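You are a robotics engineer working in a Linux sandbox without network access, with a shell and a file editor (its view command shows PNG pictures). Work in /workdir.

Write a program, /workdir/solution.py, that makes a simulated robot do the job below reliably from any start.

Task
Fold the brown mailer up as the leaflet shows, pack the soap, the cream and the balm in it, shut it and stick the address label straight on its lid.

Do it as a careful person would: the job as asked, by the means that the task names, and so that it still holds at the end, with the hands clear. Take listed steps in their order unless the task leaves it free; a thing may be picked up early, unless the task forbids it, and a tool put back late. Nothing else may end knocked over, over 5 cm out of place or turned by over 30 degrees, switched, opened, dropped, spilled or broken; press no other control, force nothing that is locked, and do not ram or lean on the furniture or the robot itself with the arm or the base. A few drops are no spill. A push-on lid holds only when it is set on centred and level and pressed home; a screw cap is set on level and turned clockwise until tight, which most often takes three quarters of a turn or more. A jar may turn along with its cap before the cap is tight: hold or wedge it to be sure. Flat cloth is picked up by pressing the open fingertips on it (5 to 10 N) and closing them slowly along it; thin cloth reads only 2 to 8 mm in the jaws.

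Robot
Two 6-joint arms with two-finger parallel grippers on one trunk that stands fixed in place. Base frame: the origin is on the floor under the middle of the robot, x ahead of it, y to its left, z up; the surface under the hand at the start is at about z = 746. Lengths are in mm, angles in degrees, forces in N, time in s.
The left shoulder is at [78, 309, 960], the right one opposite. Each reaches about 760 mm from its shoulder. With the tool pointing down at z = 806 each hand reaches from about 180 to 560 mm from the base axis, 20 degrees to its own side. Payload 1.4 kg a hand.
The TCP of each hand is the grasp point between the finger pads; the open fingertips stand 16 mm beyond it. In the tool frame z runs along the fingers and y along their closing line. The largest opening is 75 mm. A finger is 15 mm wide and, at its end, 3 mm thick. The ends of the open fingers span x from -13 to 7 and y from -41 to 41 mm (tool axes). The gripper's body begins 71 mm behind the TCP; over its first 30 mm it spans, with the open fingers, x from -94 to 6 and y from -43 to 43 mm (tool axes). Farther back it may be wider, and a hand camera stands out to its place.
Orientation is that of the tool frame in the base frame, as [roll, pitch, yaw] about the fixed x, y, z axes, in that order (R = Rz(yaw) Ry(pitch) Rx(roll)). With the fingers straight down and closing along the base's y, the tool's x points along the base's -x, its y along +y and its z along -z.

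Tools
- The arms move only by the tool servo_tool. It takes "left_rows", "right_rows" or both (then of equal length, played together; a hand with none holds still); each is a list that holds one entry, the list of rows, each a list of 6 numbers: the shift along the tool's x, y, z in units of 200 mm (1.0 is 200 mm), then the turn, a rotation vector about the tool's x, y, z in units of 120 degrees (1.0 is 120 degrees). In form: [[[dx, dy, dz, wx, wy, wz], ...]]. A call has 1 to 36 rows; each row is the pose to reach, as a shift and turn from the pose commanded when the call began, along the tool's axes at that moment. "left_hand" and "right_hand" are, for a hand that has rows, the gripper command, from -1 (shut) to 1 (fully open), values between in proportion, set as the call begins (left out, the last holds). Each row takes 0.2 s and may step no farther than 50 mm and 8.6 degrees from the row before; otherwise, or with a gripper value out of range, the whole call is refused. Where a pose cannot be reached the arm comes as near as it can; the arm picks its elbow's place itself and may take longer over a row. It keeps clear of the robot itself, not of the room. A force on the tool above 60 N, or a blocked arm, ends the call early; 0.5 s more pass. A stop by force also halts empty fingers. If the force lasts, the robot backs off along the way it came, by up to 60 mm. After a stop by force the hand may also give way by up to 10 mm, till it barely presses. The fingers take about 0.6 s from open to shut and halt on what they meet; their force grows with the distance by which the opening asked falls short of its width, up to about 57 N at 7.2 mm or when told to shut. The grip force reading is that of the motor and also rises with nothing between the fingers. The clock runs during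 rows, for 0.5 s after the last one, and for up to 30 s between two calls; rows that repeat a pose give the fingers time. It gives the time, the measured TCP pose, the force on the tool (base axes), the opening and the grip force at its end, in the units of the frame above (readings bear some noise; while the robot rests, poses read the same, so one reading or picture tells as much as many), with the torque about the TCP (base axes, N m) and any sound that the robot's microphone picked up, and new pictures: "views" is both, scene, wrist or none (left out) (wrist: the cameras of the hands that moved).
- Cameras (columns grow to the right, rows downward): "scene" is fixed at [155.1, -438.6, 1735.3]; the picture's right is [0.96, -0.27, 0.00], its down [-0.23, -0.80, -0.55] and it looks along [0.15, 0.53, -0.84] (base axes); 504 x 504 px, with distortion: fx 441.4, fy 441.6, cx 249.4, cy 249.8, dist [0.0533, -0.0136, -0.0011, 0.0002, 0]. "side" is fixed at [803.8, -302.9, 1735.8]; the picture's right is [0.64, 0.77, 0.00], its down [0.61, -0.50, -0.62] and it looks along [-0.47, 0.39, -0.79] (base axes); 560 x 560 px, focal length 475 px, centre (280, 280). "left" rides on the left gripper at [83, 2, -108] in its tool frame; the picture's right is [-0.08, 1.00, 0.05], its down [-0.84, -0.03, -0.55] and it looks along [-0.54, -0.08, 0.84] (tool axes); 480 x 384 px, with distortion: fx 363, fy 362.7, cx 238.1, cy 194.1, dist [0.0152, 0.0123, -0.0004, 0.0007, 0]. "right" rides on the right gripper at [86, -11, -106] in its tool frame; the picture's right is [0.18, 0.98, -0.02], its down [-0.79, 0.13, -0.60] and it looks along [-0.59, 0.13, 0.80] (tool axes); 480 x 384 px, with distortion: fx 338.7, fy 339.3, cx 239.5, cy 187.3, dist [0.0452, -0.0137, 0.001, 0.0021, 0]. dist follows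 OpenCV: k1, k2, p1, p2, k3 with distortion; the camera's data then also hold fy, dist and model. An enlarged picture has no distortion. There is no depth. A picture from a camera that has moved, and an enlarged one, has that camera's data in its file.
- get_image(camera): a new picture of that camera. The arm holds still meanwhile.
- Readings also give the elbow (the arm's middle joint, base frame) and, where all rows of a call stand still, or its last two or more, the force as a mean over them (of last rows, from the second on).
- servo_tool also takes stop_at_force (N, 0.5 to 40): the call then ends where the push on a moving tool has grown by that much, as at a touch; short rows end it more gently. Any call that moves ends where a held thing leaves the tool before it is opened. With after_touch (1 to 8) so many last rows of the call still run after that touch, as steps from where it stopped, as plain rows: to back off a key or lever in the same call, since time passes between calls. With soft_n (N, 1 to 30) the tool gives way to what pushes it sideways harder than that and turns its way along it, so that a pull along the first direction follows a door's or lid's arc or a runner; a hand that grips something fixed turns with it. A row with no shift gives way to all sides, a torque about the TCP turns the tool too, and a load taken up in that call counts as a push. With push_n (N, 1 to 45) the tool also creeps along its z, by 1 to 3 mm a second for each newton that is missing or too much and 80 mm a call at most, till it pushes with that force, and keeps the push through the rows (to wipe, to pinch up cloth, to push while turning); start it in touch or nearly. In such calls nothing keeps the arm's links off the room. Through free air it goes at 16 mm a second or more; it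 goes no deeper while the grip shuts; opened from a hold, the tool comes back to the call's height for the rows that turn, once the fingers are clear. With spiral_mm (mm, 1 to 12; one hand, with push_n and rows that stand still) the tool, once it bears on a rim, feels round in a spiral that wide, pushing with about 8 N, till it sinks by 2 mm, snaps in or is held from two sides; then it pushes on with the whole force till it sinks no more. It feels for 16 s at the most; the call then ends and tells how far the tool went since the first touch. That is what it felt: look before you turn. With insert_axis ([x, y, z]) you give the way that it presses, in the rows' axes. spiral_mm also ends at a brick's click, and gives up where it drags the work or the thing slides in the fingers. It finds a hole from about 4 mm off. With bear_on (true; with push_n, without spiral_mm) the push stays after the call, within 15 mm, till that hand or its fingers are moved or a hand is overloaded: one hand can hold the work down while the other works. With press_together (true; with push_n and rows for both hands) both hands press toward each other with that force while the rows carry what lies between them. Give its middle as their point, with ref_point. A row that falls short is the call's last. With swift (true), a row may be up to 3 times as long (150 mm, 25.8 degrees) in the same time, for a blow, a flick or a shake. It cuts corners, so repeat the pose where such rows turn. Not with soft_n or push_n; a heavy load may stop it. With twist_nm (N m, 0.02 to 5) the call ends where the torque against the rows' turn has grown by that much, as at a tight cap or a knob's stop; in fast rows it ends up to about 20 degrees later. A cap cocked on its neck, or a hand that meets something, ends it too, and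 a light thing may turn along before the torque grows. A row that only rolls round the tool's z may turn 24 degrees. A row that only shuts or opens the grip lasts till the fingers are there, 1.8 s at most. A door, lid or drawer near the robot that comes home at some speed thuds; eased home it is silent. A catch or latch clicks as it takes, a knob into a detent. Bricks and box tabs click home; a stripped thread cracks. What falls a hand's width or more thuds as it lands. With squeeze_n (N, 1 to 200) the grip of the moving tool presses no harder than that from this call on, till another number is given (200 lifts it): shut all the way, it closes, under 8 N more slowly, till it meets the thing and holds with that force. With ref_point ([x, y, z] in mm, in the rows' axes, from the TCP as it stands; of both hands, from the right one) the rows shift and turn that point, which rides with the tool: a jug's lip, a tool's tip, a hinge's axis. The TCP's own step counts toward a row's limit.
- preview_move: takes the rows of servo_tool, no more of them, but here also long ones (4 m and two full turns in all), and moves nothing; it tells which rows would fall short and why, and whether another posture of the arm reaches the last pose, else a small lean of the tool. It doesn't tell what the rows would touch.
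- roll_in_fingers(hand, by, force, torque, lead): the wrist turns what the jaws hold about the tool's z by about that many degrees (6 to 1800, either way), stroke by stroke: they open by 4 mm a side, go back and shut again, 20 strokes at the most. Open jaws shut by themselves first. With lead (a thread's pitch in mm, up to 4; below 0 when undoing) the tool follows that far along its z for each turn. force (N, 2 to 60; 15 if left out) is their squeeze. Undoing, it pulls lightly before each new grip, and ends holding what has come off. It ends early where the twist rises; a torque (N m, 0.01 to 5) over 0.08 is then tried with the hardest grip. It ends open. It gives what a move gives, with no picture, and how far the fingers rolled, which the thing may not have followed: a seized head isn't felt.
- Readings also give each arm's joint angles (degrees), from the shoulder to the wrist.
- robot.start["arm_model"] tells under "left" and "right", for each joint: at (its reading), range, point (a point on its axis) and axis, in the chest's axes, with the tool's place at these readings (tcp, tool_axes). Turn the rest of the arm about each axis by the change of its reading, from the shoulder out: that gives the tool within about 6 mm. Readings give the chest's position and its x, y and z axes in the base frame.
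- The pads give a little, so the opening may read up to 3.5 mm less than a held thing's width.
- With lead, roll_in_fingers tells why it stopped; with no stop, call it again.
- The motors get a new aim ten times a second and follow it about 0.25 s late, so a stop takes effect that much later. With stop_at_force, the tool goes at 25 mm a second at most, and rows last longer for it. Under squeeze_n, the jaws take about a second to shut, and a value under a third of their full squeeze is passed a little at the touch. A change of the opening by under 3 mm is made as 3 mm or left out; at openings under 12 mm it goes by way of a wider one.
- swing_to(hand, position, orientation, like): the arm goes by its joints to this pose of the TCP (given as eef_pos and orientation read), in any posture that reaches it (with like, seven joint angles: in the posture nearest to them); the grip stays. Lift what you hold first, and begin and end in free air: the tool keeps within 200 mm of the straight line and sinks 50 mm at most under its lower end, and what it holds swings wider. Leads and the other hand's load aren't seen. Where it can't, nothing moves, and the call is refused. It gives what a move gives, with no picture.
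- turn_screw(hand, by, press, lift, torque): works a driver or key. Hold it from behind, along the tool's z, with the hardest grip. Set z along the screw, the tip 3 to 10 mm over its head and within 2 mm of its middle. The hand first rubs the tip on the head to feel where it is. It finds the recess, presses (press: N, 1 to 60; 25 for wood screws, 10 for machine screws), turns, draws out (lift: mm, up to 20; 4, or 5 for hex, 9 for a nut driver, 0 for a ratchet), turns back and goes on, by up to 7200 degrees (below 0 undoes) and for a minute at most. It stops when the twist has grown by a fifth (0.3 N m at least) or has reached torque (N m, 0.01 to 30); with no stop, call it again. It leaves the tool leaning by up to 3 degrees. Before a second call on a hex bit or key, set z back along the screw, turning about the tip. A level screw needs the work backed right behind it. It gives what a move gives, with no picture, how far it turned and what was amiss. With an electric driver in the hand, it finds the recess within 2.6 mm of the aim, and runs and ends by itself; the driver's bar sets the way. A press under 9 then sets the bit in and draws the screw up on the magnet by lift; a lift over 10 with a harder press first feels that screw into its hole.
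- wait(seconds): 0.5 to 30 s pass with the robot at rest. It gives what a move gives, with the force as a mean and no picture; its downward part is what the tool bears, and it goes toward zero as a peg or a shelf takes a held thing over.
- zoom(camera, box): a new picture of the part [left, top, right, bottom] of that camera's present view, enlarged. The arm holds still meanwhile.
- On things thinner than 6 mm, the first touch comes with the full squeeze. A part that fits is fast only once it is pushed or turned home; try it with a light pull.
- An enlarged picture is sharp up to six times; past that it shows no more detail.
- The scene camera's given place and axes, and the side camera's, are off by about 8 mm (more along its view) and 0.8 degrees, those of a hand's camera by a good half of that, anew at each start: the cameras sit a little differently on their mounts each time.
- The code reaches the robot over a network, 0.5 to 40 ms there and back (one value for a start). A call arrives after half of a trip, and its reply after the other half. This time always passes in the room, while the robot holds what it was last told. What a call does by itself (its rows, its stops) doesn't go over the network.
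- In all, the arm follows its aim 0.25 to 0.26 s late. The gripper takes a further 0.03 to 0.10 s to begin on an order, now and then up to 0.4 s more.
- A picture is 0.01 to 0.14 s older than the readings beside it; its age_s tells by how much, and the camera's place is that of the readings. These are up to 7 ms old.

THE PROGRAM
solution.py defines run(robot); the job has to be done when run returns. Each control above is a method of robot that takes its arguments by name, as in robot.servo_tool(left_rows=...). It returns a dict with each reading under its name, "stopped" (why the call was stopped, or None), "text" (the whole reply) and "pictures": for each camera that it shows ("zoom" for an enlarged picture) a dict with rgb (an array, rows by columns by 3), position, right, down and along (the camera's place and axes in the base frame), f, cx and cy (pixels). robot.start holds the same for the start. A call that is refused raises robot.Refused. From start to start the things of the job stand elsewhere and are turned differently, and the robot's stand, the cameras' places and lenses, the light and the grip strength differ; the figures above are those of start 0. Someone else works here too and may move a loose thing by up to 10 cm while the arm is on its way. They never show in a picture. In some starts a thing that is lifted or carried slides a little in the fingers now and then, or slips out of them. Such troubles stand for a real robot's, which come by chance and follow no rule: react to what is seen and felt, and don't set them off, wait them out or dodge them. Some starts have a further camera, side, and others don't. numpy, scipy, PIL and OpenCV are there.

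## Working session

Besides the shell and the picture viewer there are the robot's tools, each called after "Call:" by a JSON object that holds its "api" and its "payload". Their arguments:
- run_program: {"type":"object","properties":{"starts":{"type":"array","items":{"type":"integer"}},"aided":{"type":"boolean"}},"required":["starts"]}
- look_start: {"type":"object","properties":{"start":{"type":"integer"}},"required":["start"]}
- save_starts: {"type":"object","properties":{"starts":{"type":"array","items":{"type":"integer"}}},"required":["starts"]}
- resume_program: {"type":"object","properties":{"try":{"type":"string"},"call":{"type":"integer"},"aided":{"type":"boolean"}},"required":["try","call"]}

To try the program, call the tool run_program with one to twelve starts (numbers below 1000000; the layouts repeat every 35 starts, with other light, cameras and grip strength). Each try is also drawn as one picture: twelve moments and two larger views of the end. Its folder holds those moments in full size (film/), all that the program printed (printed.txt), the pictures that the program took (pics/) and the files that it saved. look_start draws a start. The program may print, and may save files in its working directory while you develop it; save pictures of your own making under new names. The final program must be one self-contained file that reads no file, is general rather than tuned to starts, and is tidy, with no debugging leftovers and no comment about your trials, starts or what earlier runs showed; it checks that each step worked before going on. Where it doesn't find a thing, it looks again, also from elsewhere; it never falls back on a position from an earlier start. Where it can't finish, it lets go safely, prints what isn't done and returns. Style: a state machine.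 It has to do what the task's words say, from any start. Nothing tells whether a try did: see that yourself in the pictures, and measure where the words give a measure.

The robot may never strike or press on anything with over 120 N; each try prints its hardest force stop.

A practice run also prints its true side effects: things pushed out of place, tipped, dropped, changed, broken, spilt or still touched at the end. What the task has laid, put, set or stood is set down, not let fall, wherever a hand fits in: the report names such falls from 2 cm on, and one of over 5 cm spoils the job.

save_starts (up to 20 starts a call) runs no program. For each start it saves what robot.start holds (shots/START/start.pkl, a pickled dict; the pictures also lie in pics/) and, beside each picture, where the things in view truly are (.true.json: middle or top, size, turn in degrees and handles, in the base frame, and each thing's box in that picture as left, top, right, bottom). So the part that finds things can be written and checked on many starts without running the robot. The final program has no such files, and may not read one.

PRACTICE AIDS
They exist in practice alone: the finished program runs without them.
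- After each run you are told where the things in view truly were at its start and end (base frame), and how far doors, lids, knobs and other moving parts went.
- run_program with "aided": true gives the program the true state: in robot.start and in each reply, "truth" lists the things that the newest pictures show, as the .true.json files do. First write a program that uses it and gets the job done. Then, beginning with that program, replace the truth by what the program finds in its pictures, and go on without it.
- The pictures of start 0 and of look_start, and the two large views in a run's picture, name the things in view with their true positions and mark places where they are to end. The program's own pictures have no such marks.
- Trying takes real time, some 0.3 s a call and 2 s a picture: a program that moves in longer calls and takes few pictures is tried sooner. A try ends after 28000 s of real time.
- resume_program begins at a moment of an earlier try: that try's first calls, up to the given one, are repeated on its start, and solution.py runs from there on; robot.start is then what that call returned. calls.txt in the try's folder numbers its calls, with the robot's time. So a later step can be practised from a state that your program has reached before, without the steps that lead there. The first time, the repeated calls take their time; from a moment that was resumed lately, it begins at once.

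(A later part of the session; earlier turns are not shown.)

```bash
cd /workdir && cat src/c_rig.py
```

```text
from b_fit import *  # DEV


# ---------------------------------------------------------------- the arms
# The work frame has the base's axes, with z = 0 on the table top.

TIP = vec(0, 0, 16)
FRICTION = vec(0.15, 0.39, 0.18, 0.14, 0.24, 0.23)
BACKLASH = 0.13
STIFFNESS = vec(78, 78, 74, 14, 14, 11)
# Errors of an arm: joint zeros, joint scales, sag of the wrist, stand, camera mount.
ERROR_MEAN = np.r_[0, 0.6, 0.4, 0, 0, 0, -0.2, 0, -0.4, 0, -0.2, 0, 0.4, 0.1, 0.2, 0.13,
                   0, 0, 0, 0, -0.9, 0, np.zeros(6)]
ERROR_SIGMA = np.r_[1.2, 1.2, 1.2, 2.5, 2.5, 2.5, 0.3, 0.8, 0.6, 0.7, 0.5, 0.2, 0.3, 0.3, 0.1, 0.1,
                    20, 20, 12, 0.4, 0.5, 1.0, 5, 4, 5, 0.4, 0.4, 0.4]
# Half the thickness of the shut fingers along the tool's z.
FINGER_Z, FINGER_HALF = vec(-63, -53, -12, 16), vec(23.3, 23.3, 6.3, 1.9)


class Failure(Exception):
    """A step that cannot be finished."""


def tool_pose(tip, pointing, front):
    """Tool pose with the fingertips at tip, the fingers along pointing and the camera toward front."""
    z = unit(np.asarray(pointing, float))
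    y = unit(np.cross(z, front))
    return tip_pose(tip, np.c_[np.cross(y, z), y, z])


def tip_pose(tip, r):
    return frame(r, np.asarray(tip, float) - r @ TIP)


def shifted(t, d):
    return frame(t[:3, :3], t[:3, 3] + d)


def backed(t, distance):
    return t @ frame(p=(0, 0, -distance))


def reading(reply, hand):
    turn = Rotation.from_euler("xyz", reply[hand + "_orientation"], degrees=True)
    return frame(turn.as_matrix(), reply[hand + "_eef_pos"])


class Arm:
    """One arm: what it reads, what it was last told, and where its tool truly is."""

    def __init__(self, start, hand, table):
        self.hand, self.chain = hand, Chain(start, hand)
        self.stand = frame(p=(0, 0, -table))
        self.errors = ERROR_MEAN.copy()
        self.aim = reading(start, hand)
        self.mount = inv(self.aim) @ View(start["pictures"][hand]).pose
        self.way, self.push = np.zeros(6), np.zeros(3)
        self.sights, self.outline, self.tint, self.load = [], None, None, []
        self.q, self.slack = self.chain.at, 0.0
        self.read(start)
        self.wanted = self.q

    def read(self, reply):
        seed = np.array(reply[self.hand + "_joint angles"], float)[JOINTS]
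        q = self.chain.solve(reading(reply, self.hand), seed)[0]
        self.slack = np.clip(self.slack + (q[0] - self.q[0]) / BACKLASH, -1, 1)
        self.q = q
        self.opening = reply[self.hand + "_grip_width"]
        self.force = np.array(reply.get(self.hand + "_mean force", reply[self.hand + "_contact_force"]), float)

    def true_pose(self, q, slack, errors=None):
        e = self.errors if errors is None else errors
        tool, points, axes = self.chain.links(q)
        load = (np.cross(apply(tool, vec(-44, 0, -115)) - points[3:5], -0.011 * EZ) * axes[3:5]).sum(1)
        dq = e[:6] + e[6:12] * (q - vec(20, 50, 70, 45, 90, 0)) / 100
        dq[0] -= BACKLASH * slack
        dq[3:5] += e[12:14] * load + e[14:16] * np.tanh(load / 0.1)
        return self.foot(e) @ self.chain.links(q + dq)[0]

    def foot(self, errors):
        """The robot's base frame in the work frame, as this arm finds it."""
        root = self.chain.points[0]
        return self.stand @ frame(rotvec(errors[19:22]), errors[16:19] + root) @ frame(p=-root)

    @property
    def pose(self):
        return self.true_pose(self.q, self.slack)

    @property
    def tip(self):
        return apply(self.pose, TIP)

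    @property
    def goal(self):
        return self.true_pose(self.wanted, self.way[0])

    def eye(self, errors=None):
        e = self.errors if errors is None else errors
        return self.mount @ frame(rotvec(e[25:28]), e[22:25])

    def posture(self, poses):
        """Nearly exact joint readings for many true tool poses, and the places of the arm's joints."""
        foot = self.foot(self.errors)
        q, joints = self.chain.posture(inv(foot) @ np.asarray(poses))
        return q - self.errors[:6], apply(foot, joints)

    def poses(self, postures):
        return self.foot(self.errors) @ self.chain.links(postures + self.errors[:6])[0]

    def lead(self, q, push):
        """How far the joints' commands have to lie ahead for the fingertips to exert this push."""
        tool, points, axes = self.chain.links(q)
        tip = tool[..., None, :3, :3] @ TIP + tool[..., None, :3, 3]
        return np.degrees(np.cross(axes, tip - points) @ push / 1000 / STIFFNESS)

    def lag(self, pose=None):
        """The further push that would bring the fingertips to where they are wanted."""
        leads = np.stack([self.lead(self.q, axis) for axis in np.eye(3)], 1)
        wanted = self.wanted if pose is None else self.joints(pose, self.slack)
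        return np.linalg.lstsq(leads / FRICTION[:, None], (wanted - self.q) / FRICTION, rcond=None)[0]

    def joints(self, pose, slack=0.0):
        exact = self.posture(pose)[0]
        if exact[2] < -50:
            return exact
        q = np.clip(exact, self.chain.low, self.chain.high)
        for _ in range(2):
            q = q + wrap(exact - self.posture(self.true_pose(q, slack))[0])
        return q

    def relaxed(self, pose, margin):
        """The pose, turned about the fingertips as far as it takes to keep the joints off their ends."""
        for _ in range(8):
            q = self.joints(pose)
            if self.chain.margin(q) >= margin:
                break
            inside = np.clip(q, self.chain.low + margin + 1, self.chain.high - margin - 1)
            tip, turn = apply(pose, TIP), self.true_pose(q + 0.6 * (inside - q), 0.0)[:3, :3]
            too_far = q[2] < -50
            pose = tip_pose(tip, rot(unit(np.cross(EZ, self.chain.points[0] - tip)), 4) @ pose[:3, :3] if too_far else turn)
        return pose

    def rows(self, path, pushes):
        """Rows for true tool poses, led so that the soft joints overcome their friction and exert the pushes."""
        aims = [self.aim]
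        for pose, push in zip(path, pushes):
            q = self.joints(pose, self.way[0])
            if -25 < self.chain.margin(q) < 1 or q[2] < -50:
                q = self.joints(self.relaxed(pose, 1), self.way[0])
            if self.chain.margin(q) < -3:
                raise Failure(f"the {self.hand} hand cannot reach its next pose")
            way = np.clip(self.way + (q - self.wanted) / 0.12, -1, 1)
            q[0] += BACKLASH * (way[0] - self.way[0])
            self.wanted, self.way = q, way
            self.push = np.array(push, float)
            lead = FRICTION * way + self.lead(q, self.push)
            aim = self.chain.links(np.clip(q + lead, self.chain.low + 1, self.chain.high - 1))[0]
            step = gap(aims[-1], aim)
            excess = max(np.linalg.norm(step[:3]) / 49.5, np.linalg.norm(step[3:]) / 8.5)
            aims.append(aim if excess <= 1 else blend(aims[-1], aim, 1 / excess))
        back, self.aim = inv(aims.pop(0)), aims[-1]
        return [[float(v) for v in np.r_[d[:3, 3] / 200, logrot(d[:3, :3]) / 120]] for d in (back @ a for a in aims)]

    def restart(self):
        self.aim, self.wanted, self.way = self.chain.links(self.q)[0], self.q, np.zeros(6)
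        self.push = np.zeros(3)

    def view(self, picture):
        """The hand camera's picture, with its true pose and with the fingers masked."""
        view = View(picture)
        view.pose = self.pose @ self.eye()
        for s in (1, -1):
            for rim in ([(7, 16), (-7, 16), (7, -12), (-34, -12)], [(7, -12), (-34, -12), (7, -66), (-96, -50)]):
                corners = [(x, s * (self.opening / 2 + k * np.interp(z - 13 * (z < -20), FINGER_Z, FINGER_HALF)), z)
                           for x, z in rim for k in (0, 1)] + [(7, s * (self.opening / 2 + 23.3), -53)] * (rim[0][1] < 0)
                hull = cv2.convexHull(np.round(view.project(np.array(corners), self.eye())).astype(np.int32))
                cv2.fillConvexPoly(view.free, hull, 0)
        body = [(x, y, z) for x in (7, -96) for y in (-62, 62) for z in (-60, -80)]
        cv2.fillConvexPoly(view.free, cv2.convexHull(view.project(np.array(body), self.eye()).astype(np.int32)), 0)
        view.free = cv2.erode(view.free, np.ones((7, 7) if self.outline else (31, 31)))
        return view

    def trace_fingers(self, views):
        """Find the outline of the shut fingers in pictures with different backgrounds."""
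        view = views[0]
        light = cv2.GaussianBlur(np.median([v.layers[..., 0] for v in views], axis=0), (0, 0), 0.8)
        z = np.r_[np.arange(12, -10, -2.0), np.arange(-16, -48, -3.0)]
        half = np.interp(z, FINGER_Z, FINGER_HALF)
        places = np.vstack([np.c_[0 * z + 6.3, s * half, z] for s in (1, -1)] + [[6.1, 0, 15.6]] * 6)
        outward = np.vstack([np.tile(s * EY, (len(z), 1)) for s in (1, -1)] + [unit(EX + EZ)] * 6)
        px = view.project(places, self.mount)
        across = unit(view.project(places + outward, self.mount) - px)
        shifts = np.stack(np.meshgrid(np.arange(-30, 31), np.arange(-30, 31)), -1).reshape(-1, 1, 2)
        contrast = sample(light, px + shifts + 2 * across) - sample(light, px + shifts - 2 * across)
        px = px + shifts[np.argmax(contrast.sum(1))]
        offsets = np.arange(-9, 9.1, 0.5)
        rise = np.gradient(np.exp(sample(light, px[:, None] + offsets[:, None] * across[:, None])), axis=1)
        offset, _ = peaks(offsets, rise / rise.max(), 8)
        self.outline = (view, places, across, px + offset[:, None] * across)

    def calibrate(self):
        """Fit the arm's errors to the camera poses that were measured against the blank."""
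        def residual(e):
            parts = [root @ gap(seen, inv(place) @ self.true_pose(q, slack, e) @ self.eye(e))
                     for q, slack, place, seen, root in self.sights]
            if self.outline:
                view, places, across, found = self.outline
                parts.append(((view.project(places, self.eye(e)) - found) * across).sum(1) / 3)
            return np.concatenate(parts + [(e - ERROR_MEAN) / ERROR_SIGMA])

        count = 6 * len(self.sights)
        for _ in range(2):
            r = residual(self.errors)
            jac = np.stack([(residual(self.errors + d) - r) / 0.01 for d in 0.01 * np.eye(len(ERROR_MEAN))], 1)
            w = np.ones(len(r))
            for _ in range(8):
                step = -np.linalg.solve(jac.T @ (jac * w[:, None]), jac.T @ (w * r))
                misfit = ((r + jac @ step)[:count].reshape(-1, 6) ** 2).mean(1)
                w[:count] = np.repeat(1 / (1 + misfit / 3), 6)
            self.errors = self.errors + step
        return misfit


def steps_between(a, b, shift, turn):
    d = gap(a, b)
    return max(1, math.ceil(np.linalg.norm(d[:3]) / shift), math.ceil(np.linalg.norm(d[3:]) / turn))


def through(start, poses, speed):
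    """Row poses along straight lines through the given poses, at about speed mm/s."""
    path = []
    for a, b in zip([start] + list(poses), poses):
        n = steps_between(a, b, min(0.2 * speed, 42), 7.0)
        at_tip = frame(p=TIP)
        path += [blend(a @ at_tip, b @ at_tip, (i + 1) / n) @ inv(at_tip) for i in range(n)]
    return path


class Rig:
    """Both arms and the cameras, moved and read in the work frame."""

    def __init__(self, robot):
        self.robot = robot
        start = robot.start
        self.table = start["chest position"][2] - 210
        self.arms = {h: Arm(start, h, self.table) for h in HANDS}
        self.fixed = {c: View(p) for c, p in start["pictures"].items() if c not in HANDS}
        for view in self.fixed.values():
            view.pose = shifted(view.pose, -self.table * EZ)
        self.heard = ""

    def call(self, tool, **args):
        reply = getattr(self.robot, tool)(**args)
        if "left_eef_pos" in reply:
            for arm in self.arms.values():
                arm.read(reply)
        self.heard += " ".join(str(v) for k, v in reply.items() if "sound" in k or "heard" in k)
        trace(self, tool, args, reply)  # TRACE
        return reply

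    def play(self, paths, grips=None, pushes=None, **options):
        """Run row poses for one or both hands, with a push of the fingertips for each row."""
        count = max(len(p) for p in paths.values())
        paths = {h: p + p[-1:] * (count - len(p)) for h, p in paths.items()}
        pushes = {h: list((pushes or {}).get(h, [np.zeros(3)])) for h in paths}
        pushes = {h: p + p[-1:] * (count - len(p)) for h, p in pushes.items()}
        first, shortfalls = 0, 0
        for _ in range(count // 36 + 6):
            part = slice(first, min(first + 36, count))
            args = {h + "_rows": [self.arms[h].rows(p[part], pushes[h][part])] for h, p in paths.items()}
            for h, width in (grips or {}).items():
                args[h + "_hand"] = float(np.clip(width / 37.5 - 1, -1, 1))
            reply = self.call("servo_tool", **args, **options)
            stopped = reply["stopped"] or ""
            short = "".join(str(text) for key, text in reply.items() if "out of reach" in key)
            for h in paths if stopped else ():
                self.arms[h].restart()
            for h in (h for h in HANDS if stopped and h not in paths):
                # A stop commands both hands to where they are, so the idle one has to take up its push again.
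                goal, push = self.arms[h].goal, self.arms[h].push
                self.arms[h].restart()
                if push.any():
                    self.call("servo_tool", **{h + "_rows": [self.arms[h].rows([goal] * 3, [push] * 3)]})
            # Card that springs away from the fingers counts as lost; whoever carries checks the grip.
            blocked = stopped and "left the tool" not in stopped
            for h in paths if blocked or short else ():
                self.settle(h, reply)
            shortfalls += bool(short)
            if blocked or shortfalls > 1:
                break
            if stopped or short:
                row = re.search(r"row (\d+)", stopped or short)
                first = min(first + int(row[1]), part.stop) - 1 if row else part.stop - 1
                continue
            for h in paths:
                if abs(self.arms[h].way[0]) == 1:
                    self.arms[h].slack = self.arms[h].way[0]
            first = part.stop
            if first == count:
                return
        raise Failure(f"a move of the {' and '.join(paths)} hand ended early")

    def settle(self, hand, reply):
        """After a call that ended early, command the hand to where it is."""
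        self.arms[hand].restart()
        try:
            self.call("swing_to", hand=hand, position=list(reply[hand + "_eef_pos"]),
                      orientation=list(reply[hand + "_orientation"]))
        except self.robot.Refused:
            pass

    def line(self, hand, poses, speed=100, grip=None, push=(0, 0, 0), **options):
        path = through(self.arms[hand].goal, poses, speed)
        self.play({hand: path}, None if grip is None else {hand: grip}, {hand: [vec(*push)]}, **options)

    def press(self, hand, push, rows=3):
        arm = self.arms[hand]
        self.play({hand: [arm.goal] * rows}, None, {hand: np.linspace(arm.push, push, rows + 1)[1:]})

    def grip(self, hand, width, rows=3, **options):
        self.play({hand: [self.arms[hand].goal] * rows}, {hand: width}, **options)

    def sweep(self, hand, a, b):
        """Row poses from a to b: the fingertips go straight while the wrist turns the way its joints allow."""
        arm = self.arms[hand]
        qa, qb = arm.joints(a), arm.joints(b)
        pa, pb = apply(a, TIP), apply(b, TIP)
        n = steps_between(a, b, 40, 7.0)
        for _ in range(30):
            path = [tip_pose(pa + s * (pb - pa), arm.true_pose(qa + s * (qb - qa), 0.0)[:3, :3])
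                    for s in np.arange(1, n + 1) / n]
            if arm.chain.margin(arm.posture(path)[0]).min() < 1:
                path = [arm.true_pose(qa + s * (qb - qa), 0.0) for s in np.arange(1, n + 1) / n]
            if all(steps_between(p, q, 44, 7.6) == 1 for p, q in zip([a] + path, path)):
                break
            n += 1 + n // 10
        return path

    def picture(self, camera):
        picture = self.call("get_image", camera=camera)["pictures"][camera]
        if camera in HANDS:
            return self.arms[camera].view(picture)
        view = View(picture)
        view.pose = self.fixed[camera].pose
        return view

    def close_up(self, camera, points):
        """An enlarged picture from a fixed camera that takes in these points."""
        whole = self.fixed[camera]
        px = whole.project(points, whole.pose)
        size = np.array(whole.rgb.shape[1::-1])
        half = np.clip(0.5 * np.ptp(px, axis=0).max() + 6, size.min() / 12, size.min() / 2)
        middle = np.clip(0.5 * (px.min(0) + px.max(0)), half, size - half)
        box = [int(round(v)) for v in np.r_[middle - half, middle + half]]
        view = View(self.call("zoom", camera=camera, box=box)["pictures"]["zoom"])
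        view.pose = whole.pose
        return view
```

```bash
cd /workdir && cp -r src src_082 && cat > tools/cal.py <<'EOF'
"""re-run the calibration offline on logged pictures"""
import sys; sys.path.insert(0,'/workdir/tools')
from data import *
for run in sys.argv[1:]:
    L=load(run); job=job_of(run,0); out=[]
    for h in HANDS:
        es=[e for e in pics(L) if h in e['reply']['pictures'] and e['place'] is not None and e['n']<60][:13]
        job.place=es[0]['place']; arm=job.arms[h]; views=[]; sh=[]
        for e in es:
            if np.abs(gap(e['place'],job.place)).max()>1e-3: continue
            c,v=view_of(job,e)
            if arm.tip[2]>200 and views: continue
            views.append(v)
            if len(views) in (3,8): arm.trace_fingers(views)
            ok=job.sight_blank(h,v,len(arm.sights)<5)
            sh.append(DEV['notes'][-1].split()[5])
            if ok: mis=arm.calibrate()
        print(run[-3:],h[0],' '.join(s[2:] for s in sh),'| n',len(arm.sights),'misfit %.1f %.1f'%(np.median(mis),mis.max()))
EOF
export OMP_NUM_THREADS=1; python3 tools/cal.py 082_start186 082_start188 082_start192 082_start184 082_start189
python3 - <<'EOF'
import sys; sys.path.insert(0,'/workdir/tools')
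from ed import *
sub('b_card','''    step = -ndimage.gaussian_filter1d(values[..., 1], 2.5, axis=1, order=1) / 0.009
''','''    tints = ndimage.gaussian_filter1d(values[..., 1:], 2.5, axis=1) * vec(1, 0.6)
    step = np.gradient(np.linalg.norm(tints - np.median(tints[:, 0], 0), axis=-1), axis=1) / 0.009
''')
EOF
python3 tools/cal.py 082_start186 082_start188 082_start192 082_start184 082_start189
```

```text
186 l 33 67 60 77 66 41 38 36 50 61 40 32 69 | n 3 misfit 0.2 1.2
186 r 63 59 68 66 65 58 69 64 72 | n 7 misfit 1.0 41.0
188 l 95 80 91 91 95 80 92 84 90 89 | n 9 misfit 0.2 0.7
188 r 78 85 81 87 70 88 84 78 79 85 90 92 70 | n 13 misfit 0.7 13.7
192 l 86 79 67 80 88 74 71 93 79 85 74 | n 10 misfit 0.3 0.7
192 r 83 79 89 87 91 87 91 79 87 84 67 80 84 | n 12 misfit 0.5 122.1
184 l 90 85 84 94 94 85 82 96 92 89 90 | n 11 misfit 0.4 5.4
184 r 96 93 90 91 95 89 92 95 94 91 83 94 94 | n 13 misfit 0.7 1.3
189 l 88 81 88 86 82 71 84 84 77 | n 9 misfit 0.4 1.2
189 r 84 86 88 94 84 92 89 89 81 91 88 84 99 | n 13 misfit 0.7 1.9
186 l 84 94 92 95 92 64 91 76 87 94 92 87 94 | n 12 misfit 1.1 18.1
186 r 88 87 80 89 83 72 86 86 92 | n 8 misfit 0.8 46.6
188 l 99 86 95 94 97 92 98 89 92 97 | n 10 misfit 0.2 0.6
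188 r 85 87 85 92 81 93 92 89 88 97 94 94 81 | n 13 misfit 0.6 15.7
192 l 89 80 73 87 91 80 77 90 83 87 80 | n 10 misfit 0.4 0.8
192 r 86 83 90 91 94 85 92 83 90 91 67 86 87 | n 12 misfit 0.6 123.3
184 l 97 95 92 99 98 95 85 98 91 91 97 | n 11 misfit 0.5 4.9
184 r 93 97 87 00 97 89 92 95 95 97 87 94 90 | n 13 misfit 0.6 1.3
189 l 89 87 89 93 86 72 88 80 76 83 | n 10 misfit 0.6 1.2
189 r 89 90 90 98 77 93 91 90 87 88 91 88 99 | n 13 misfit 0.7 1.9
```

```bash
cd /workdir && cat src/h_walls.py src/i_sides.py
```

```text
from g_sight import *  # DEV


# ---------------------------------------------------------------- front and back walls, ears

OVERBEND, SET_AT = 140.0, 150.0


def turned_for_folding(x, y):
    """The farther left the blank lies, the more it is turned and moved off for the left hand to get under its lid."""
    return placed(np.clip(392 + 0.33 * y, x, x + 40), y, np.clip(13 + 0.13 * y, 4, 24))


class WallFolder(Looker):
    """Card springs back by about two fifths, so each crease is held far beyond square until it sets."""

    def flap_rim(self, side, u, outer=0.0, roll=0.0):
        angles = {side + " outer": outer, side + " top": roll / 2, side + " inner": roll / 2}
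        return self.rim(side + " inner", (u, SIGN[side] * INNER_END), SIGN[side] * 90, angles)

    def pry(self, hand):
        """Get a fingertip under the side flap: bear on its edge and carry that up until the crease gives, then slide in."""
        arm, way, opening = self.arms[hand], SIGN[hand], 50
        rim, spot = self.flap_rim(hand, -2), vec(0, way * opening / 2, TIP[2])
        inward = -rim[:3, 1]

        def at(out, up, tilt):
            return fork(rim, way, opening, tilt, 0, out, up + 1.9 * math.sin(math.radians(tilt)))

        def astray():
            return apply(arm.pose, spot) - apply(arm.goal, spot)

        def table():
            self.rig.press(hand, -3 * EZ, 2)
            return astray()[2] + 0.3

        for _ in range(3 * (self.face(hand + " inner", (0, way * INNER_END, 0))[0][2] < 9)):
            self.go(hand, at(7, 22, 12), opening, [at(7, 0, 12)], 40)
            z = table()
            self.rig.play({hand: [at(out, z, 12) for out in (7, 5, 3, 1, -0.5, -0.5, -0.5)]}, None,
                          {hand: [push * inward - 1.5 * EZ for push in (0, 0.8, 1.5, 1.8, 2.7, 2.7, 3)]})
            rolls = (0, 2, 5, 9, 14, 20, 27, 34, 41, 48, 52)
            arc = [self.flap_rim(hand, -2, min(roll / 2, 3), roll) for roll in rolls]
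            self.rig.play({hand: [shifted(at(-0.5, z, 12), (r - rim)[:3, 3]) for r in arc]}, None,
                          {hand: [r[:3, :3] @ vec(0, -min(3.5 + a / 3, 7.5), min(0.3 + a / 16, 2)) for r, a in zip(arc, rolls)]})
            st(self, "rubbed", hand, spot)  # TRACE
            if astray() @ arc[-1][:3, 1] > -10:
                self.rig.call("wait", seconds=2)
                st(self, "rubbed", hand, spot)  # TRACE
                self.rig.line(hand, [at(12, 75, 20)])
                break
        self.go(hand, at(9, 25, 45), opening, [at(7, 0, 45)], 50)
        z = table()
        st(self, "set", hand, spot)  # TRACE
        self.rig.play({hand: [at(out, z, 45) for out in (7, 5, 2, -1, -4, -7)]}, None,
                      {hand: [0 * inward, inward, 2 * inward - 0.3 * EZ]})
        st(self, "wedged", hand, spot)  # TRACE

    def tip_up(self):
        """Take the left flap and swing the blank up round its front crease, so that the lid leaves the table."""
        hand, roll = "left", 40
        turned = turned_for_folding(*self.place[:2, 3])

        def grasp(lean, angle=0.0, share=0.0, opening=THICK):
            tipping = blend(self.place, turned, share) @ folded({"bottom": angle})["bottom"] @ inv(self.place)
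            return tipping @ fork(self.flap_rim(hand, 28, 0, roll), 1, opening, 90, lean, depth=24)

        lean, swing = self.choose(
            hand, [(abs(b - 20) / 100 - a / 15, (b, a)) for b in range(0, 46, 5) for a in (55, 60, 65)],
            [(lambda b, a, k=k: grasp(b, k * a), {}, THICK) for k in (0, 0.5, 1)]
            + [(lambda b, a: grasp(b, 22, 1), {}, THICK)], False, ["left inner"])
        self.hold("right", -2, [-45], 24)
        self.pry(hand)
        self.rig.line(hand, [fork(self.flap_rim(hand, -2), 1, 50, 48, 0, -18, 9),
                             shifted(grasp(lean, opening=50), -9 * EZ)], 40)
        st(self, "under", hand)  # TRACE
        self.rig.play({hand: [shifted(grasp(lean, opening=w), -k * EZ)
                              for w, k in ((34, 9), (18, 9), (3, 8), (3, 4), (3, 0))]}, {hand: 0})
        st(self, "gripped", hand)  # TRACE
        if self.arms[hand].opening < 1:
            raise Failure("the side flap did not come off the table")
        self.hold("right", -88, [-45], 18, [{}, {"bottom": swing}])
        self.rig.line(hand, [grasp(lean, a) for a in np.arange(5, swing + 1, 5)], 60)
        st(self, "swung", hand)  # TRACE
        self.rig.call("wait", seconds=6)
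        self.rig.line(hand, [grasp(lean, a) for a in np.arange(swing - 5, 24, -5)], 60)
        self.angles.update({"bottom": 22, "front": 0, "left top": 13})
        self.release("right")
        self.rig.line(hand, [grasp(lean, 22, k) for k in (0, 0.33, 0.67, 1)], 50)
        self.place = turned
        self.hold("right", -88, [-45], 14)
        self.rig.grip(hand, 30)
        self.rig.line(hand, [backed(self.arms[hand].goal, 65)])
        st(self, "released", hand)  # TRACE

    def behind(self, panel, point, changes, off=0.0):
        """A stop on the outer face of a panel, in the shape that the mailer has after these changes."""
        angles = self.shape(changes)
        place, normal = self.face(panel, (*point, -off), angles)
        return Stop(place, -normal, angles)

    def raise_back(self):
        """Prop the lid on the left fingers, press the bottom down and swing the back wall upright."""
        if "right" not in self.holds:
            self.hold("right", -88, [-45], 14, [{"bottom": 22, "front": 0}])
            self.angles.update(bottom=min(self.angles["front"] - 5, 22), front=0)
            self.look("left", "lid", "left wing")
        stops = [self.behind("lid", (138, v), {"left wing": w}, off) for v, w, off in ((150, 0, 16), (114, 10, 16), (78, 40, 4))]
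        stops += [self.behind("lid", (150, 78), {"bottom": 0, "back": a, "left wing": w})
                  for a, w in ((44, 40), (62, 20), (80, 0), (98, 0))]
        outside, under, *poses = self.plan("left", stops, mate=False)
        self.go("left", outside, 0, [under, shifted(poses[0], -6 * EZ), poses[0]])
        self.hold("right", -15, [25], 26, [{"bottom": 0, "front": 27, "back": a} for a in (90, 100)])
        self.angles.update(bottom=0, front=27, back=50)
        self.shove("left", poses[1:], [-2.5 * s.normal for s in stops[3:]], 35)
        st(self, "raised", "left")  # TRACE
        self.rig.call("wait", seconds=6)
        self.rig.line("left", poses[-2:0:-1], 80)
        self.release("right")
        st(self, "let go", "left")  # TRACE

    def crease(self, hand, panel, point, shapes, force, seconds, rest):
        """Push on a panel's outer face so that the mailer goes through these shapes, and ease back to one of them."""
        stops = [self.behind(panel, point, a, 10 * (i == 0)) for i, a in enumerate(shapes)]
        poses = self.plan(hand, stops)
        self.go(hand, poses[0], 0)
        self.shove(hand, poses, [-force * s.normal * min(1, i / 3) for i, s in enumerate(stops)], 35)
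        st(self, panel, hand)  # TRACE
        self.rig.call("wait", seconds=seconds)
        self.rig.line(hand, poses[rest:-1][::-1], 45)
        st(self, panel, hand)  # TRACE

    def square_back(self, hand):
        """Nearly upright, the back wall has its ear under the side flap's way and its lid behind it."""
        self.crease(hand, "lid", (175, SIGN[hand] * 70), [{"back": self.angles["back"]}, {"back": 87}], 2.5, 0.5, 0)
        self.angles["back"] = 85

    def bear_down(self, hand, wall, spot=TIP):
        """Press a wall on over while its ears give way, and keep it there until its crease has set."""
        arm, force = self.arms[hand], 10.0
        push = unit(self.panel(wall, {wall: OVERBEND})[:3, 2] - 2.2 * EZ)
        for _ in range(10):
            self.rig.press(hand, force * push, 4)
            u, _, z = apply(inv(self.place) @ arm.pose, spot)
            along = DEPTH + (u if wall == "front" else -u)
            angle = 180 - math.degrees(math.atan2(z - 5, along))
            st(self, f"{wall} {force:.0f} N {angle:.0f}", hand)  # TRACE
            force = np.clip(force + np.clip(1.5 * (SET_AT - angle), -7, 5), 4, 30)
        self.rig.press(hand, 3 * push, 3)
        self.angles.update({wall: 88, f"left {wall} ear": -14, f"right {wall} ear": -14})

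    def hold_flap(self):
        if self.holds.get("right") != "flap":
            self.hold("right", 0, [-188], 36, [{"back": a} for a in range(70, 145, 8)], 72)

    def set_back(self):
        now = self.angles["back"]
        steps = np.linspace(now, 118, 1 + math.ceil((118 - now) / 25))
        stops = [self.behind("lid", (144, 72), {"back": a}, 9 * (a == now)) for a in steps]
        stops += [self.behind("back", point, {"back": a}) for point, a in (((126, 55), 124), ((110, 38), 129), ((110, 38), OVERBEND))]
        stops[-1].lean = 15
        poses = self.plan("left", stops)
        pushes = [-s.normal * 4 * min(1, (s.angles["back"] - now) / 90) for s in stops]
        for i in (-3, -2):
            pushes[i] += 2 * unit(stops[-2].point - stops[-4].point)
        self.go("left", poses[0], 0)
        self.shove("left", poses, pushes, 35)
        st(self, "back", "left")  # TRACE
        self.bear_down("left", "back")
        self.rig.line("left", poses[max(0, np.searchsorted(steps, 82) - 1):-1][::-1], 80)
        st(self, "back", "left")  # TRACE

    def set_front(self):
        """Carry the front wall's edge up on an open finger, then push it on over with the fingertip."""
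        hand, opening = "left", 26
        crease = self.rim("bottom", (-DEPTH, 26), 180)
        steps = [self.angles["front"] - 8] + [a for a in range(40, 146, 15) if a > self.angles["front"] + 5]

        def at(way, tilt, lean, angle, out=0.0):
            edge = 62.6 * vec(math.cos(math.radians(angle)), math.sin(math.radians(angle))) + (0, MID)
            slope = math.radians(max(angle, 90 - tilt))
            tip = edge - 11 * vec(math.cos(slope), math.sin(slope))
            return fork(crease, way, opening, tilt, lean, tip[0] + MID + out, max(tip[1], 5))

        pick = self.choose(
            hand, [(abs(t - 20) / 40 + abs(b) / 100, (w, t, b)) for w in (1, -1) for t in (8, 14, 20) for b in (-20, 0, 20)],
            [(lambda w, t, b, a=a: at(w, t, b, a, 6), self.shape({"front": 0}), opening) for a in (steps[0], 90, 145)])
        first = at(*pick, steps[0], 6)
        self.go(hand, shifted(first, 40 * EZ), opening, [first])
        poses = [at(*pick, a) for a in steps]
        self.shove(hand, poses, [max(0, a - 25) / 24 * self.panel("front", {"front": a})[:3, 2] for a in steps], 11)
        st(self, "front", hand)  # TRACE
        self.bear_down(hand, "front", vec(0, pick[0] * opening / 2, TIP[2]))
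        self.rig.line(hand, [at(*pick, a) for a in (130, 110, 90, 70)] + [shifted(at(*pick, 70), 30 * EZ)], 80)
        st(self, "front", hand)  # TRACE

    def fold_ear(self, side, wall):
        """The push is low on the ear, so that it hardly tips the wall that carries it."""
        ear, end = f"{side} {wall} ear", 157
        now, upright = self.angles[ear], self.angles[wall]
        steps = np.linspace(now, end, 1 + math.ceil((end - now) / 24))
        sunk = min(upright, 76) if ear == "left back ear" else upright
        shapes = [{ear: a, wall: np.interp(a, (90, end), (upright, sunk))} for a in steps]
        point = (70 if wall == "back" else -68, SIGN[side] * 139)
        self.crease(side, ear, point, shapes, 2.0, 8, max(0, np.searchsorted(steps, 86) - 1))
        self.angles.update({ear: 93, wall: sunk})
from h_walls import *  # DEV


# ---------------------------------------------------------------- the double side walls

def on_flap(outer, roll, along):
    """How far out from the side crease, and how high, a point on the inner wall's outer face is."""
    return (polar(TOP_AT - WIDTH, outer) + polar(INNER_AT - TOP_AT, outer + roll / 2) + polar(along, outer + roll)
            + polar(MID, outer + roll - 90) + (0, MID))


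class SideFolder(WallFolder):

    def take_front(self, hand, shapes=()):
        """Grip the front wall from above. That squares it, and the box then goes with this hand."""
        if self.holds.get(hand) == "front":
            return
        self.release(hand)
        self.make_way(hand)
        s, opening = SIGN[hand], 44
        upright = self.shape({"front": 90})

        def at(way, lean, v):
            return fork(self.rim("front", (-DEPTH - HEIGHT, s * v), 180, upright), way, THICK, 90, lean, depth=28)

        options = [(w, b, v) for w in (1, -1) for b in range(-40, 41, 10) for v in (24, 40, 56)]
        centres, radii, _ = body_spheres(self.arms[hand], [at(*o) for o in options], 0)
        across = (radii - s * apply(inv(self.place), centres)[..., 1]).max(1)
        pose = at(*self.choose(hand, list(zip(across / 80, options)),
                               [(at, {**upright, **a}, opening) for a in shapes or [{}]], False, ["front"]))
        self.go(hand, shifted(pose, 45 * EZ), opening, [pose])
        self.rig.grip(hand, 0)
        st(self, "took", hand)  # TRACE
        self.holds[hand] = "front"
        if not 1 < self.arms[hand].opening < 5:
            raise Failure("the front wall is not in the fingers")
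        self.rig.press(hand, -12 * EZ)
        slip = gap(self.place, self.arms[hand].pose)[:3] - gap(self.place, pose)[:3]
        self.angles, self.grasp = upright, shifted(inv(self.place) @ pose, slip * EY)
        self.follow(hand)

    def take_side(self, hand):
        """Grip a finished side wall from above, near its front end."""
        if self.holds.get(hand) == "side":
            return
        self.make_way(hand)
        s = SIGN[hand]
        crease = self.rim("bottom", (-12, s * WIDTH), s * 90)

        def at(lean):
            return fork(crease, s, 9.7, 0, -s * lean, MID, 42)

        pose = at(*self.choose(hand, [(abs(b - 48) / 50, (b,)) for b in range(20, 57, 4)], [(at, self.angles, 36)],
                               skip=[n for n in PANELS if n.startswith(hand) and "wing" not in n]))
        self.go(hand, shifted(pose, 36 * EZ), 36, [pose])
        self.rig.grip(hand, 0)
        st(self, "took", hand)  # TRACE
        self.holds[hand] = "side"
        if not 6 < self.arms[hand].opening < 12:
            raise Failure("the side wall is not in the fingers")
        self.grasp = inv(self.place) @ pose
        self.rig.press(hand, -6 * EZ)

    def follow(self, hand):
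        """The box stands where the hand that grips it has got to."""
        pose = self.arms[hand].pose
        turn = placed(0, 0, heading_of(pose @ inv(self.grasp)))
        self.place = shifted(turn, (pose[:3, 3] - apply(turn, self.grasp[:3, 3])) * vec(1, 1, 0))

    def carry(self, hand, place):
        """Slide the held box to another place."""
        self.make_way(hand)
        self.shove(hand, [place @ self.grasp] * 2, [np.zeros(3), -8 * EZ], 50)
        self.follow(hand)

    def heel(self, hand, rise):
        """Roll the held box so that its flap on the far side from this hand leaves the table."""
        foot = EAR_END if self.angles[hand + " back ear"] < 45 else WIDTH
        pose = self.place @ hinge(SIGN[hand] * foot * EY, -SIGN[hand] * EX, math.degrees(rise / (foot + INNER_END))) @ self.grasp
        self.shove(hand, [pose, pose], [np.zeros(3), -12 * EZ * (rise == 0)], 40)
        if rise == 0:
            self.follow(hand)

    def raise_flap(self, hand):
        """Carry the side flap up by its edge until the outer wall stands and the inner wall leans in."""
        s, opening = SIGN[hand], 30
        crease = self.rim("bottom", (-2, s * WIDTH), s * 90)
        length = INNER_END - INNER_AT

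        def at(lean, outer, roll):
            tilt = np.interp(outer, (10, 90), (40, 25))
            tip = on_flap(outer, roll, length) - polar(15, max(outer + roll, 90 - tilt))
            return fork(crease, s, opening, tilt, -s * lean * min(1, outer / 60), tip[0], max(tip[1], 4))

        steps = ((10, 8), (25, 12), (45, 16), (65, 22), (82, 32), (92, 50), (94, 75))
        lean, = self.choose(hand, [(b / 200, (b,)) for b in range(0, 41, 5)],
                            [(lambda b, k=k: at(b, *k), self.angles, opening) for k in steps[2::2]])
        self.go(hand, fork(crease, s, 50, 40, 0, 180, 75), 50)
        edge = on_flap(self.angles[hand + " outer"], self.angles[hand + " top"] + self.angles[hand + " inner"], length)
        self.heel(other(hand), max(72 - edge[1], 1))
        st(self, "heeled", other(hand))  # TRACE
        self.rig.line(hand, [fork(crease, s, 50, 40, 0, *tip) for tip in ((150, 56), (108, 38))], 50)
        self.heel(other(hand), 0)
        crease = self.rim("bottom", (-2, s * WIDTH), s * 90)
        st(self, "under", hand)  # TRACE
        self.shove(hand, [at(lean, *k) for k in steps[1:]], [crease[:3, :3] @ vec(0, *polar(1, sum(k) + 90)) for k in steps[1:]],
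                   60, opening)
        st(self, "flap up", hand)  # TRACE
        self.rig.call("wait", seconds=5)
        self.rig.line(hand, [at(lean, *k) for k in ((85, 55), (65, 40), (45, 28), (32, 22))], 80)
        st(self, "flap eased", hand)  # TRACE
        self.angles.update({hand + " outer": 36, hand + " top": 33, hand + " inner": 3})

    def roll_flap(self, hand):
        """One finger rolls the inner wall over the ears, the other backs the outer wall; then they pinch."""
        s, wide = SIGN[hand], 62
        crease = self.rim("bottom", (28, s * WIDTH), s * 90)
        outer, roll = self.angles[hand + " outer"], self.angles[hand + " top"] + self.angles[hand + " inner"]

        def over(lean, outer, roll, tilt, off=0.0):
            tip = on_flap(outer, roll, 38) + polar(off + 1, outer + roll - 90) + polar(wide, -tilt)
            less = np.interp(outer + roll, (80, 200), (lean - 22, 0))
            return shifted(fork(crease, s, wide, tilt, s * (less - lean), *tip), -1.2 * less * self.place[:3, 0])

        def astride(lean, opening, height, tilt):
            return fork(crease, s, opening, tilt, -s * lean, MID, height)

        steep = np.clip(112 - outer - roll, 20, 50)
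        steps = [(outer, roll, steep, 10), ((outer + 85) / 2, roll + 8, steep)]
        steps += [k for k in ((86, 55, 22), (92, 80, 20)) if k[1] > roll + 8] + [(92, 108, 15)]
        lean, = self.choose(hand, [(b / 50, (b,)) for b in (44, 48)],
                            [(lambda b: over(b, *steps[0]), self.angles, wide),
                             (lambda b: over(b, *steps[-1]), self.angles, wide),
                             (lambda b: astride(b, 12, 25, 0), self.angles, 30)],
                            skip=[n for n in PANELS if n.startswith(hand) and "wing" not in n])
        if outer + roll < 180:
            self.go(hand, over(lean, *steps[0]), wide)
            self.shove(hand, [over(lean, *k) for k in steps[1:]],
                       [crease[:3, :3] @ vec(0, *polar(1 + k[1] / 40, k[0] + k[1] + 90)) for k in steps[1:]], 45)
        else:
            self.go(hand, shifted(astride(lean, 75, 85, 6), 28 * crease[:3, 1]), 75, [shifted(astride(lean, 75, 45, 6), 22 * crease[:3, 1])])
        st(self, "over", hand)  # TRACE
        self.holds[hand] = "side"
        for opening, height, tilt in ((52, 38, 6), (36, 30, 2), (20, 24, 0)):
            self.shove(hand, [astride(lean, opening, height, tilt)] * 2, [-1.5 * EZ] * 2, 50, opening)
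        self.angles.update({f"{hand} {part}": 90.0 for part in ("outer", "top", "inner", "front ear", "back ear")})
        arm, palm = self.arms[hand], 66 - 79 * math.cos(math.radians(lean)) + 6.5 * math.sin(math.radians(lean))
        for attempt in range(9):
            self.rig.play({hand: [astride(lean, 9, palm + 8, 0)] * 5}, {hand: 0}, squeeze_n=200)
            st(self, "shut", hand)  # TRACE
            if arm.opening < 6:
                raise Failure(f"the {hand} wall is not in the fingers")
            if arm.opening > 9.8 + 0.3 * attempt:
                # The tabs scrape on the bottom: rolling the shut hand outward lifts the inner wall.
                self.rig.line(hand, [astride(lean, 14, palm + 12, 9)] * 3)
                st(self, "sheared", hand)  # TRACE
            elif self.rig.heard.count("click") < 2:
                # The tabs stand on the bottom: with a slack grip the palm presses them into their slots.
                self.rig.grip(hand, 0, squeeze_n=9)
                self.shove(hand, [astride(lean, 9, palm + k, 0) for k in (0, 0, 0, 0, 9, 9, 9)],
                           [-min(12 + 2 * attempt, 24) * k * EZ for k in (1, 1, 1, 1, 0, 0, 0)], 30)
                st(self, "press", hand)  # TRACE
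            if self.rig.heard.count("click") > 1:
                break
            self.rig.grip(hand, 26, squeeze_n=200)
        if "click" not in self.rig.heard:
            self.angles.update({f"{hand} outer": 80, f"{hand} top": 75, f"{hand} inner": 55})
            raise Failure(f"the tabs of the {hand} wall did not click home")
        self.rig.play({hand: [astride(lean, 9, palm + 4, 0)] * 3}, {hand: 0}, {hand: [-6 * EZ]}, squeeze_n=200)
        self.rig.heard = ""
        self.walls.append(hand)
        self.angles.update(front=89.5, back=89.5)
        self.follow(other(hand))
        self.grasp = inv(self.place) @ arm.pose
```

```bash
cd /workdir && tools/nn 082_start187 'CHECKPOINT back' 62 200 | grep -v "^[0-9]* guide"
```

```text
158 == back 
162 back l at [8.1 51.7 44.9] err [-10.2 13.7 5.1] F [1. 3.7 6.4] w 0.0 Lback ear=-9 Rback ear=-9 back=141
174 back l at [90.6 74.2 80.5] err [-0.8 2.2 -2.4] F [-4.4 0.1 0.7] w 0.0 Lback ear=-21 Rback ear=-21 back=89 lid=1
178 look [0. 0.1 -0.2] 91%/3 back 89(99) LbackE -21(58) RbackE -21(17) 2s
178 == front 
181 front l at [-6.1 27.9 39.5] err [-2.4 1.9 3.7] F [-5. 1.8 6.4] w 26.1 Lfront ear=-6 Rfront ear=-6 front=139
193 front l at [-62.6 27.1 82.8] err [1.1 1.1 -1.6] F [-3. 6. -1.9] w 25.9 Lfront ear=-12 Rfront ear=-12 front=87
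197 look [-0. -0.2 -0.] 87%/3 front 88(99) LfrontE -12(47) RfrontE -11(29) 3s
197 == ear left back 
199 left back ear l at [43.1 56.6 21.3] err [3.6 0.6 1.2] F [-0.6 1.3 1.7] w 0.0 Lback ear=162 back=75
201 left back ear l at [18. 117.7 14.8] err [-0.2 0.4 -1.4] F [-0.1 -0.8 1.7] w 0.0 Lback ear=96
205 look [-0.1 -0. -0.] 88%/3 back 75(99) LbackE 96(73) 2s
205 == ear left front 
207 left front ear l at [-37.6 58.6 12.1] err [-4.9 1.1 -2.] F [-1.9 1.2 0.9] w 0.0 Lfront ear=161 front=81
209 left front ear l at [-17.3 114.5 13.8] err [-0.7 1.6 -1.] F [-0.1 -1. 0.7] w 0.0 Lfront ear=95
213 look [0.2 -0.1 0.1] 86%/3 front 81(99) LfrontE 95(66) 2s
213 == flap left 
218 took r at [-57.3 -37.4 42.9] err [-0.8 0.6 -0.2] F [-0.8 -0.2 0.5] w 2.5 Rfront ear=-4 box[426, -70, 748] yaw6 front=90
223 look [-1.7 0.1 0.3] 88%/3 front 90(99) RfrontE -4(8) 3s
225 heeled r at [-54.7 -48. 56.5] err [0.3 -2.1 -1.5] F [-0.2 -0.5 -0.7] w 2.5 Rback ear=-19 Router=4 Rtop=2 box[428, -76, 766] yaw6 tilt8
227 under l at [-2.9 189.2 53.1] err [-0.8 -0.1 -1.2] F [-2.3 0.6 -0.1] w 50.0 Linner=7 Louter=9 Ltop=18 Router=1 box[427, -72, 748] yaw6
228 flap up l at [-2.7 33.2 86.8] err [-0.2 2.6 0.4] F [-0.6 1.6 3.1] w 30.1 Linner=21 Louter=90 Ltop=58 box[427, -73, 748] yaw6
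230 flap eased l at [-2.7 173. 84.8] err [-0.2 -0. -0.4] F [-1.9 -0.9 1.3] w 30.1 Linner=7 Louter=36 Ltop=29
235 look [1.1 -0.2 0.1] 86%/3 Louter 39(99) Ltop 32(63) 2s
235 == roll left 
237 lid l at [68.3 68.7 118.1] err [-0.2 -1.3 -2.2] F [3.8 0.1 -1.2] w 0.0 back=87
239 lid l at [102.2 68.4 114.2] err [-0.2 -1.6 1.3] F [-9.9 -1. 1.7] w 0.0 
243 look [-0.2 -0.2 -0.1] 85%/3 back 87(99) 2s
245 over l at [18. 92. 36.2] err [-9.7 8.1 -13.9] F [-2.3 0.5 4.4] w 61.7 Linner=29 Louter=90 Ltop=99 box[426, -73, 748] yaw6
249 shut l at [28. 90.1 30.3] err [0.1 -5.2 3.9] F [-3.3 1.6 2.6] w 19.8 Lback ear=93 Lfront ear=93 Linner=76 Ltop=87 box[427, -73, 748] yaw6
250 sheared l at [27.9 93.7 31.6] err [0.1 0.8 0.] F [1.2 -2.2 0.1] w 13.9 Lback ear=89 Lfront ear=90 Linner=98 Ltop=74
252 shut l at [27.5 92.8 31.5] err [-0.3 -2.5 5.] F [-5.1 6.8 3.7] w 13.3 Linner=101 Ltop=72
253 sheared l at [26.6 95.6 33.9] err [-1.2 2.7 2.4] F [4. -8.8 1.3] w 10.1 Linner=110 Ltop=69 box[429, -72, 750] yaw7 tilt2
255 shut l at [28.2 93.3 33.7] err [0.3 -2. 7.3] F [-4.1 5.9 4.3] w 14.0 Linner=97 Ltop=74 box[428, -72, 748] yaw6 front=88
256 sheared l at [27.3 96.1 35.8] err [-0.6 3.2 4.2] F [2.3 -8.2 4.7] w 10.3 Linner=110 Ltop=69 box[429, -72, 749] yaw7 tilt1
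258 shut l at [29.1 93.8 34.8] err [1.3 -1.5 8.4] F [-4.8 6.5 5.] w 13.3 Linner=99 Ltop=73 box[429, -72, 748] yaw7
259 sheared l at [28.5 96.2 36.7] err [0.7 3.3 5.2] F [3. -8.3 3.3] w 10.1 Linner=111 Ltop=68 box[430, -71, 749] yaw7 tilt2
261 shut l at [30.3 94. 33.3] err [2.4 -1.3 6.8] F [-4.6 6.9 5.7] w 13.7 Lback ear=93 Lfront ear=93 Linner=99 Ltop=73 box[429, -71, 748] yaw7
262 sheared l at [29.3 96.7 35.2] err [1.5 3.8 3.7] F [4.8 -8.7 1.3] w 10.1 Lback ear=90 Lfront ear=90 Linner=112 Ltop=68 box[430, -71, 749] yaw7 tilt1
264 shut l at [30.7 94.7 33.8] err [2.9 -0.6 7.4] F [-4. 5.9 3.2] w 12.8 Linner=102 Ltop=71 box[430, -71, 748] yaw7
265 sheared l at [29.7 96.7 36.2] err [1.9 3.8 4.7] F [4. -8.7 2.3] w 10.3 Linner=111 Ltop=68 box[430, -71, 749] yaw7 tilt2
267 shut l at [30. 94.9 33.4] err [2.2 -0.4 6.9] F [-3.6 6. 3.6] w 13.1 Lback ear=91 Lfront ear=91 Linner=101 Ltop=72 box[430, -71, 748] yaw7
268 sheared l at [29.5 97. 35.6] err [1.6 4.1 4.1] F [4.2 -8.6 2.7] w 10.3 Lback ear=90 Lfront ear=90 Linner=112 Ltop=68 box[431, -70, 750] yaw7 tilt2
270 shut l at [30. 95. 32.3] err [2.2 -0.3 5.8] F [-3. 5.4 2.7] w 13.3 Lback ear=91 Lfront ear=92 Linner=100 Ltop=72 box[430, -71, 748] yaw7
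271 sheared l at [29.3 97.2 34.8] err [1.4 4.3 3.3] F [4.7 -9.3 1.3] w 10.3 Lback ear=90 Lfront ear=90 Linner=111 Ltop=68 box[431, -70, 750] yaw7 tilt2
273 shut l at [29.1 95.7 33.3] err [1.2 0.4 6.9] F [-5.5 5.9 5.6] w 12.4 Lback ear=91 Lfront ear=91 Linner=102 Ltop=71 back=86 box[431, -70, 748] yaw7
274 sheared l at [28.4 97.1 35.3] err [0.5 4.2 3.8] F [3.4 -8.2 2.6] w 10.1 Lback ear=90 Lfront ear=90 Linner=111 Ltop=68 box[431, -70, 749] yaw7 tilt1
275 FAILURE the tabs of the left wall did not click home ['state_roll', 'roll_flap']
289 == roll left Rfront ear=-10 box[430, -70, 748] yaw7
293 look [3.2 2.1 0.5] 87%/3 Louter 50(64) Ltop 64(44) Linner 52(30) LfrontE 79(2) LbackE 88(4) RfrontE -10(14) WRONG Ltop 64/52 WRONG LfrontE 79/89 7s
296 took r at [-58. -40.4 39.7] err [-1.5 1.6 -0.5] F [0.6 -0.2 0.7] w 2.3 Linner=63 Rfront ear=-7 back=84 box[427, -70, 748] yaw7 front=90
301 look [-1. -0.1 0.3] 85%/3 WRONG LfrontE 81/89 2s
303 over l at [33. 87.1 54.3] err [5. 3.2 4.6] F [-3.5 2. 6.6] w 62.6 Lback ear=134 Linner=70 Louter=72 Ltop=47 back=92 lid=-2
307 shut l at [40.6 75.9 59.2] err [12.6 -19.4 37.5] F [-6.5 8.3 12.4] w 51.5 Linner=118 Louter=80 Ltop=-4 box[434, -76, 749] yaw5 tilt1
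308 sheared l at [41.9 79.9 58.4] err [13.9 -13. 31.6] F [-4.6 5.3 8.4] w 38.9 Linner=129 Louter=82 Ltop=-17 Rfront ear=-6 box[435, -76, 748] yaw5
310 shut l at [46.3 76.9 66.5] err [18.3 -18.4 44.8] F [-12.7 18. 15.9] w 36.9 Lback ear=130 Linner=124 Louter=84 Ltop=-10 box[437, -76, 753] yaw4 tilt3
311 sheared l at [44.8 79.3 59.2] err [16.8 -13.6 32.4] F [-4.1 3.9 7.9] w 34.2 Linner=131 Ltop=-19 box[437, -77, 748] yaw4
313 shut l at [47.3 77.7 64.8] err [19.3 -17.6 43.1] F [-12.5 17.5 13.9] w 32.6 Lback ear=122 Linner=124 Llid wing=9 Louter=86 Ltop=-9 box[438, -77, 752] yaw4 tilt2 lid=-4
314 sheared l at [45.5 80.4 59.8] err [17.5 -12.5 33.] F [-4.2 3.1 7.5] w 28.4 Lback ear=120 Linner=135 Llid wing=7 Ltop=-21 box[437, -77, 748] yaw4 lid=-1
316 shut l at [47.4 79.3 63.3] err [19.4 -16. 41.7] F [-12. 16.8 13.2] w 28.8 Lback ear=116 Linner=125 Ltop=-7 box[438, -78, 751] yaw4 tilt1 lid=-3
317 sheared l at [46.1 81.2 60.3] err [18.1 -11.6 33.5] F [-4.7 3.5 7.8] w 24.5 Lback ear=113 Linner=136 Ltop=-18 box[438, -78, 748] yaw4 lid=-1
319 shut l at [46. 80.3 59.] err [18. -15. 37.3] F [-10.9 14.1 12.] w 27.4 Lback ear=105 Linner=130 Ltop=-6 box[438, -78, 749] yaw4
```

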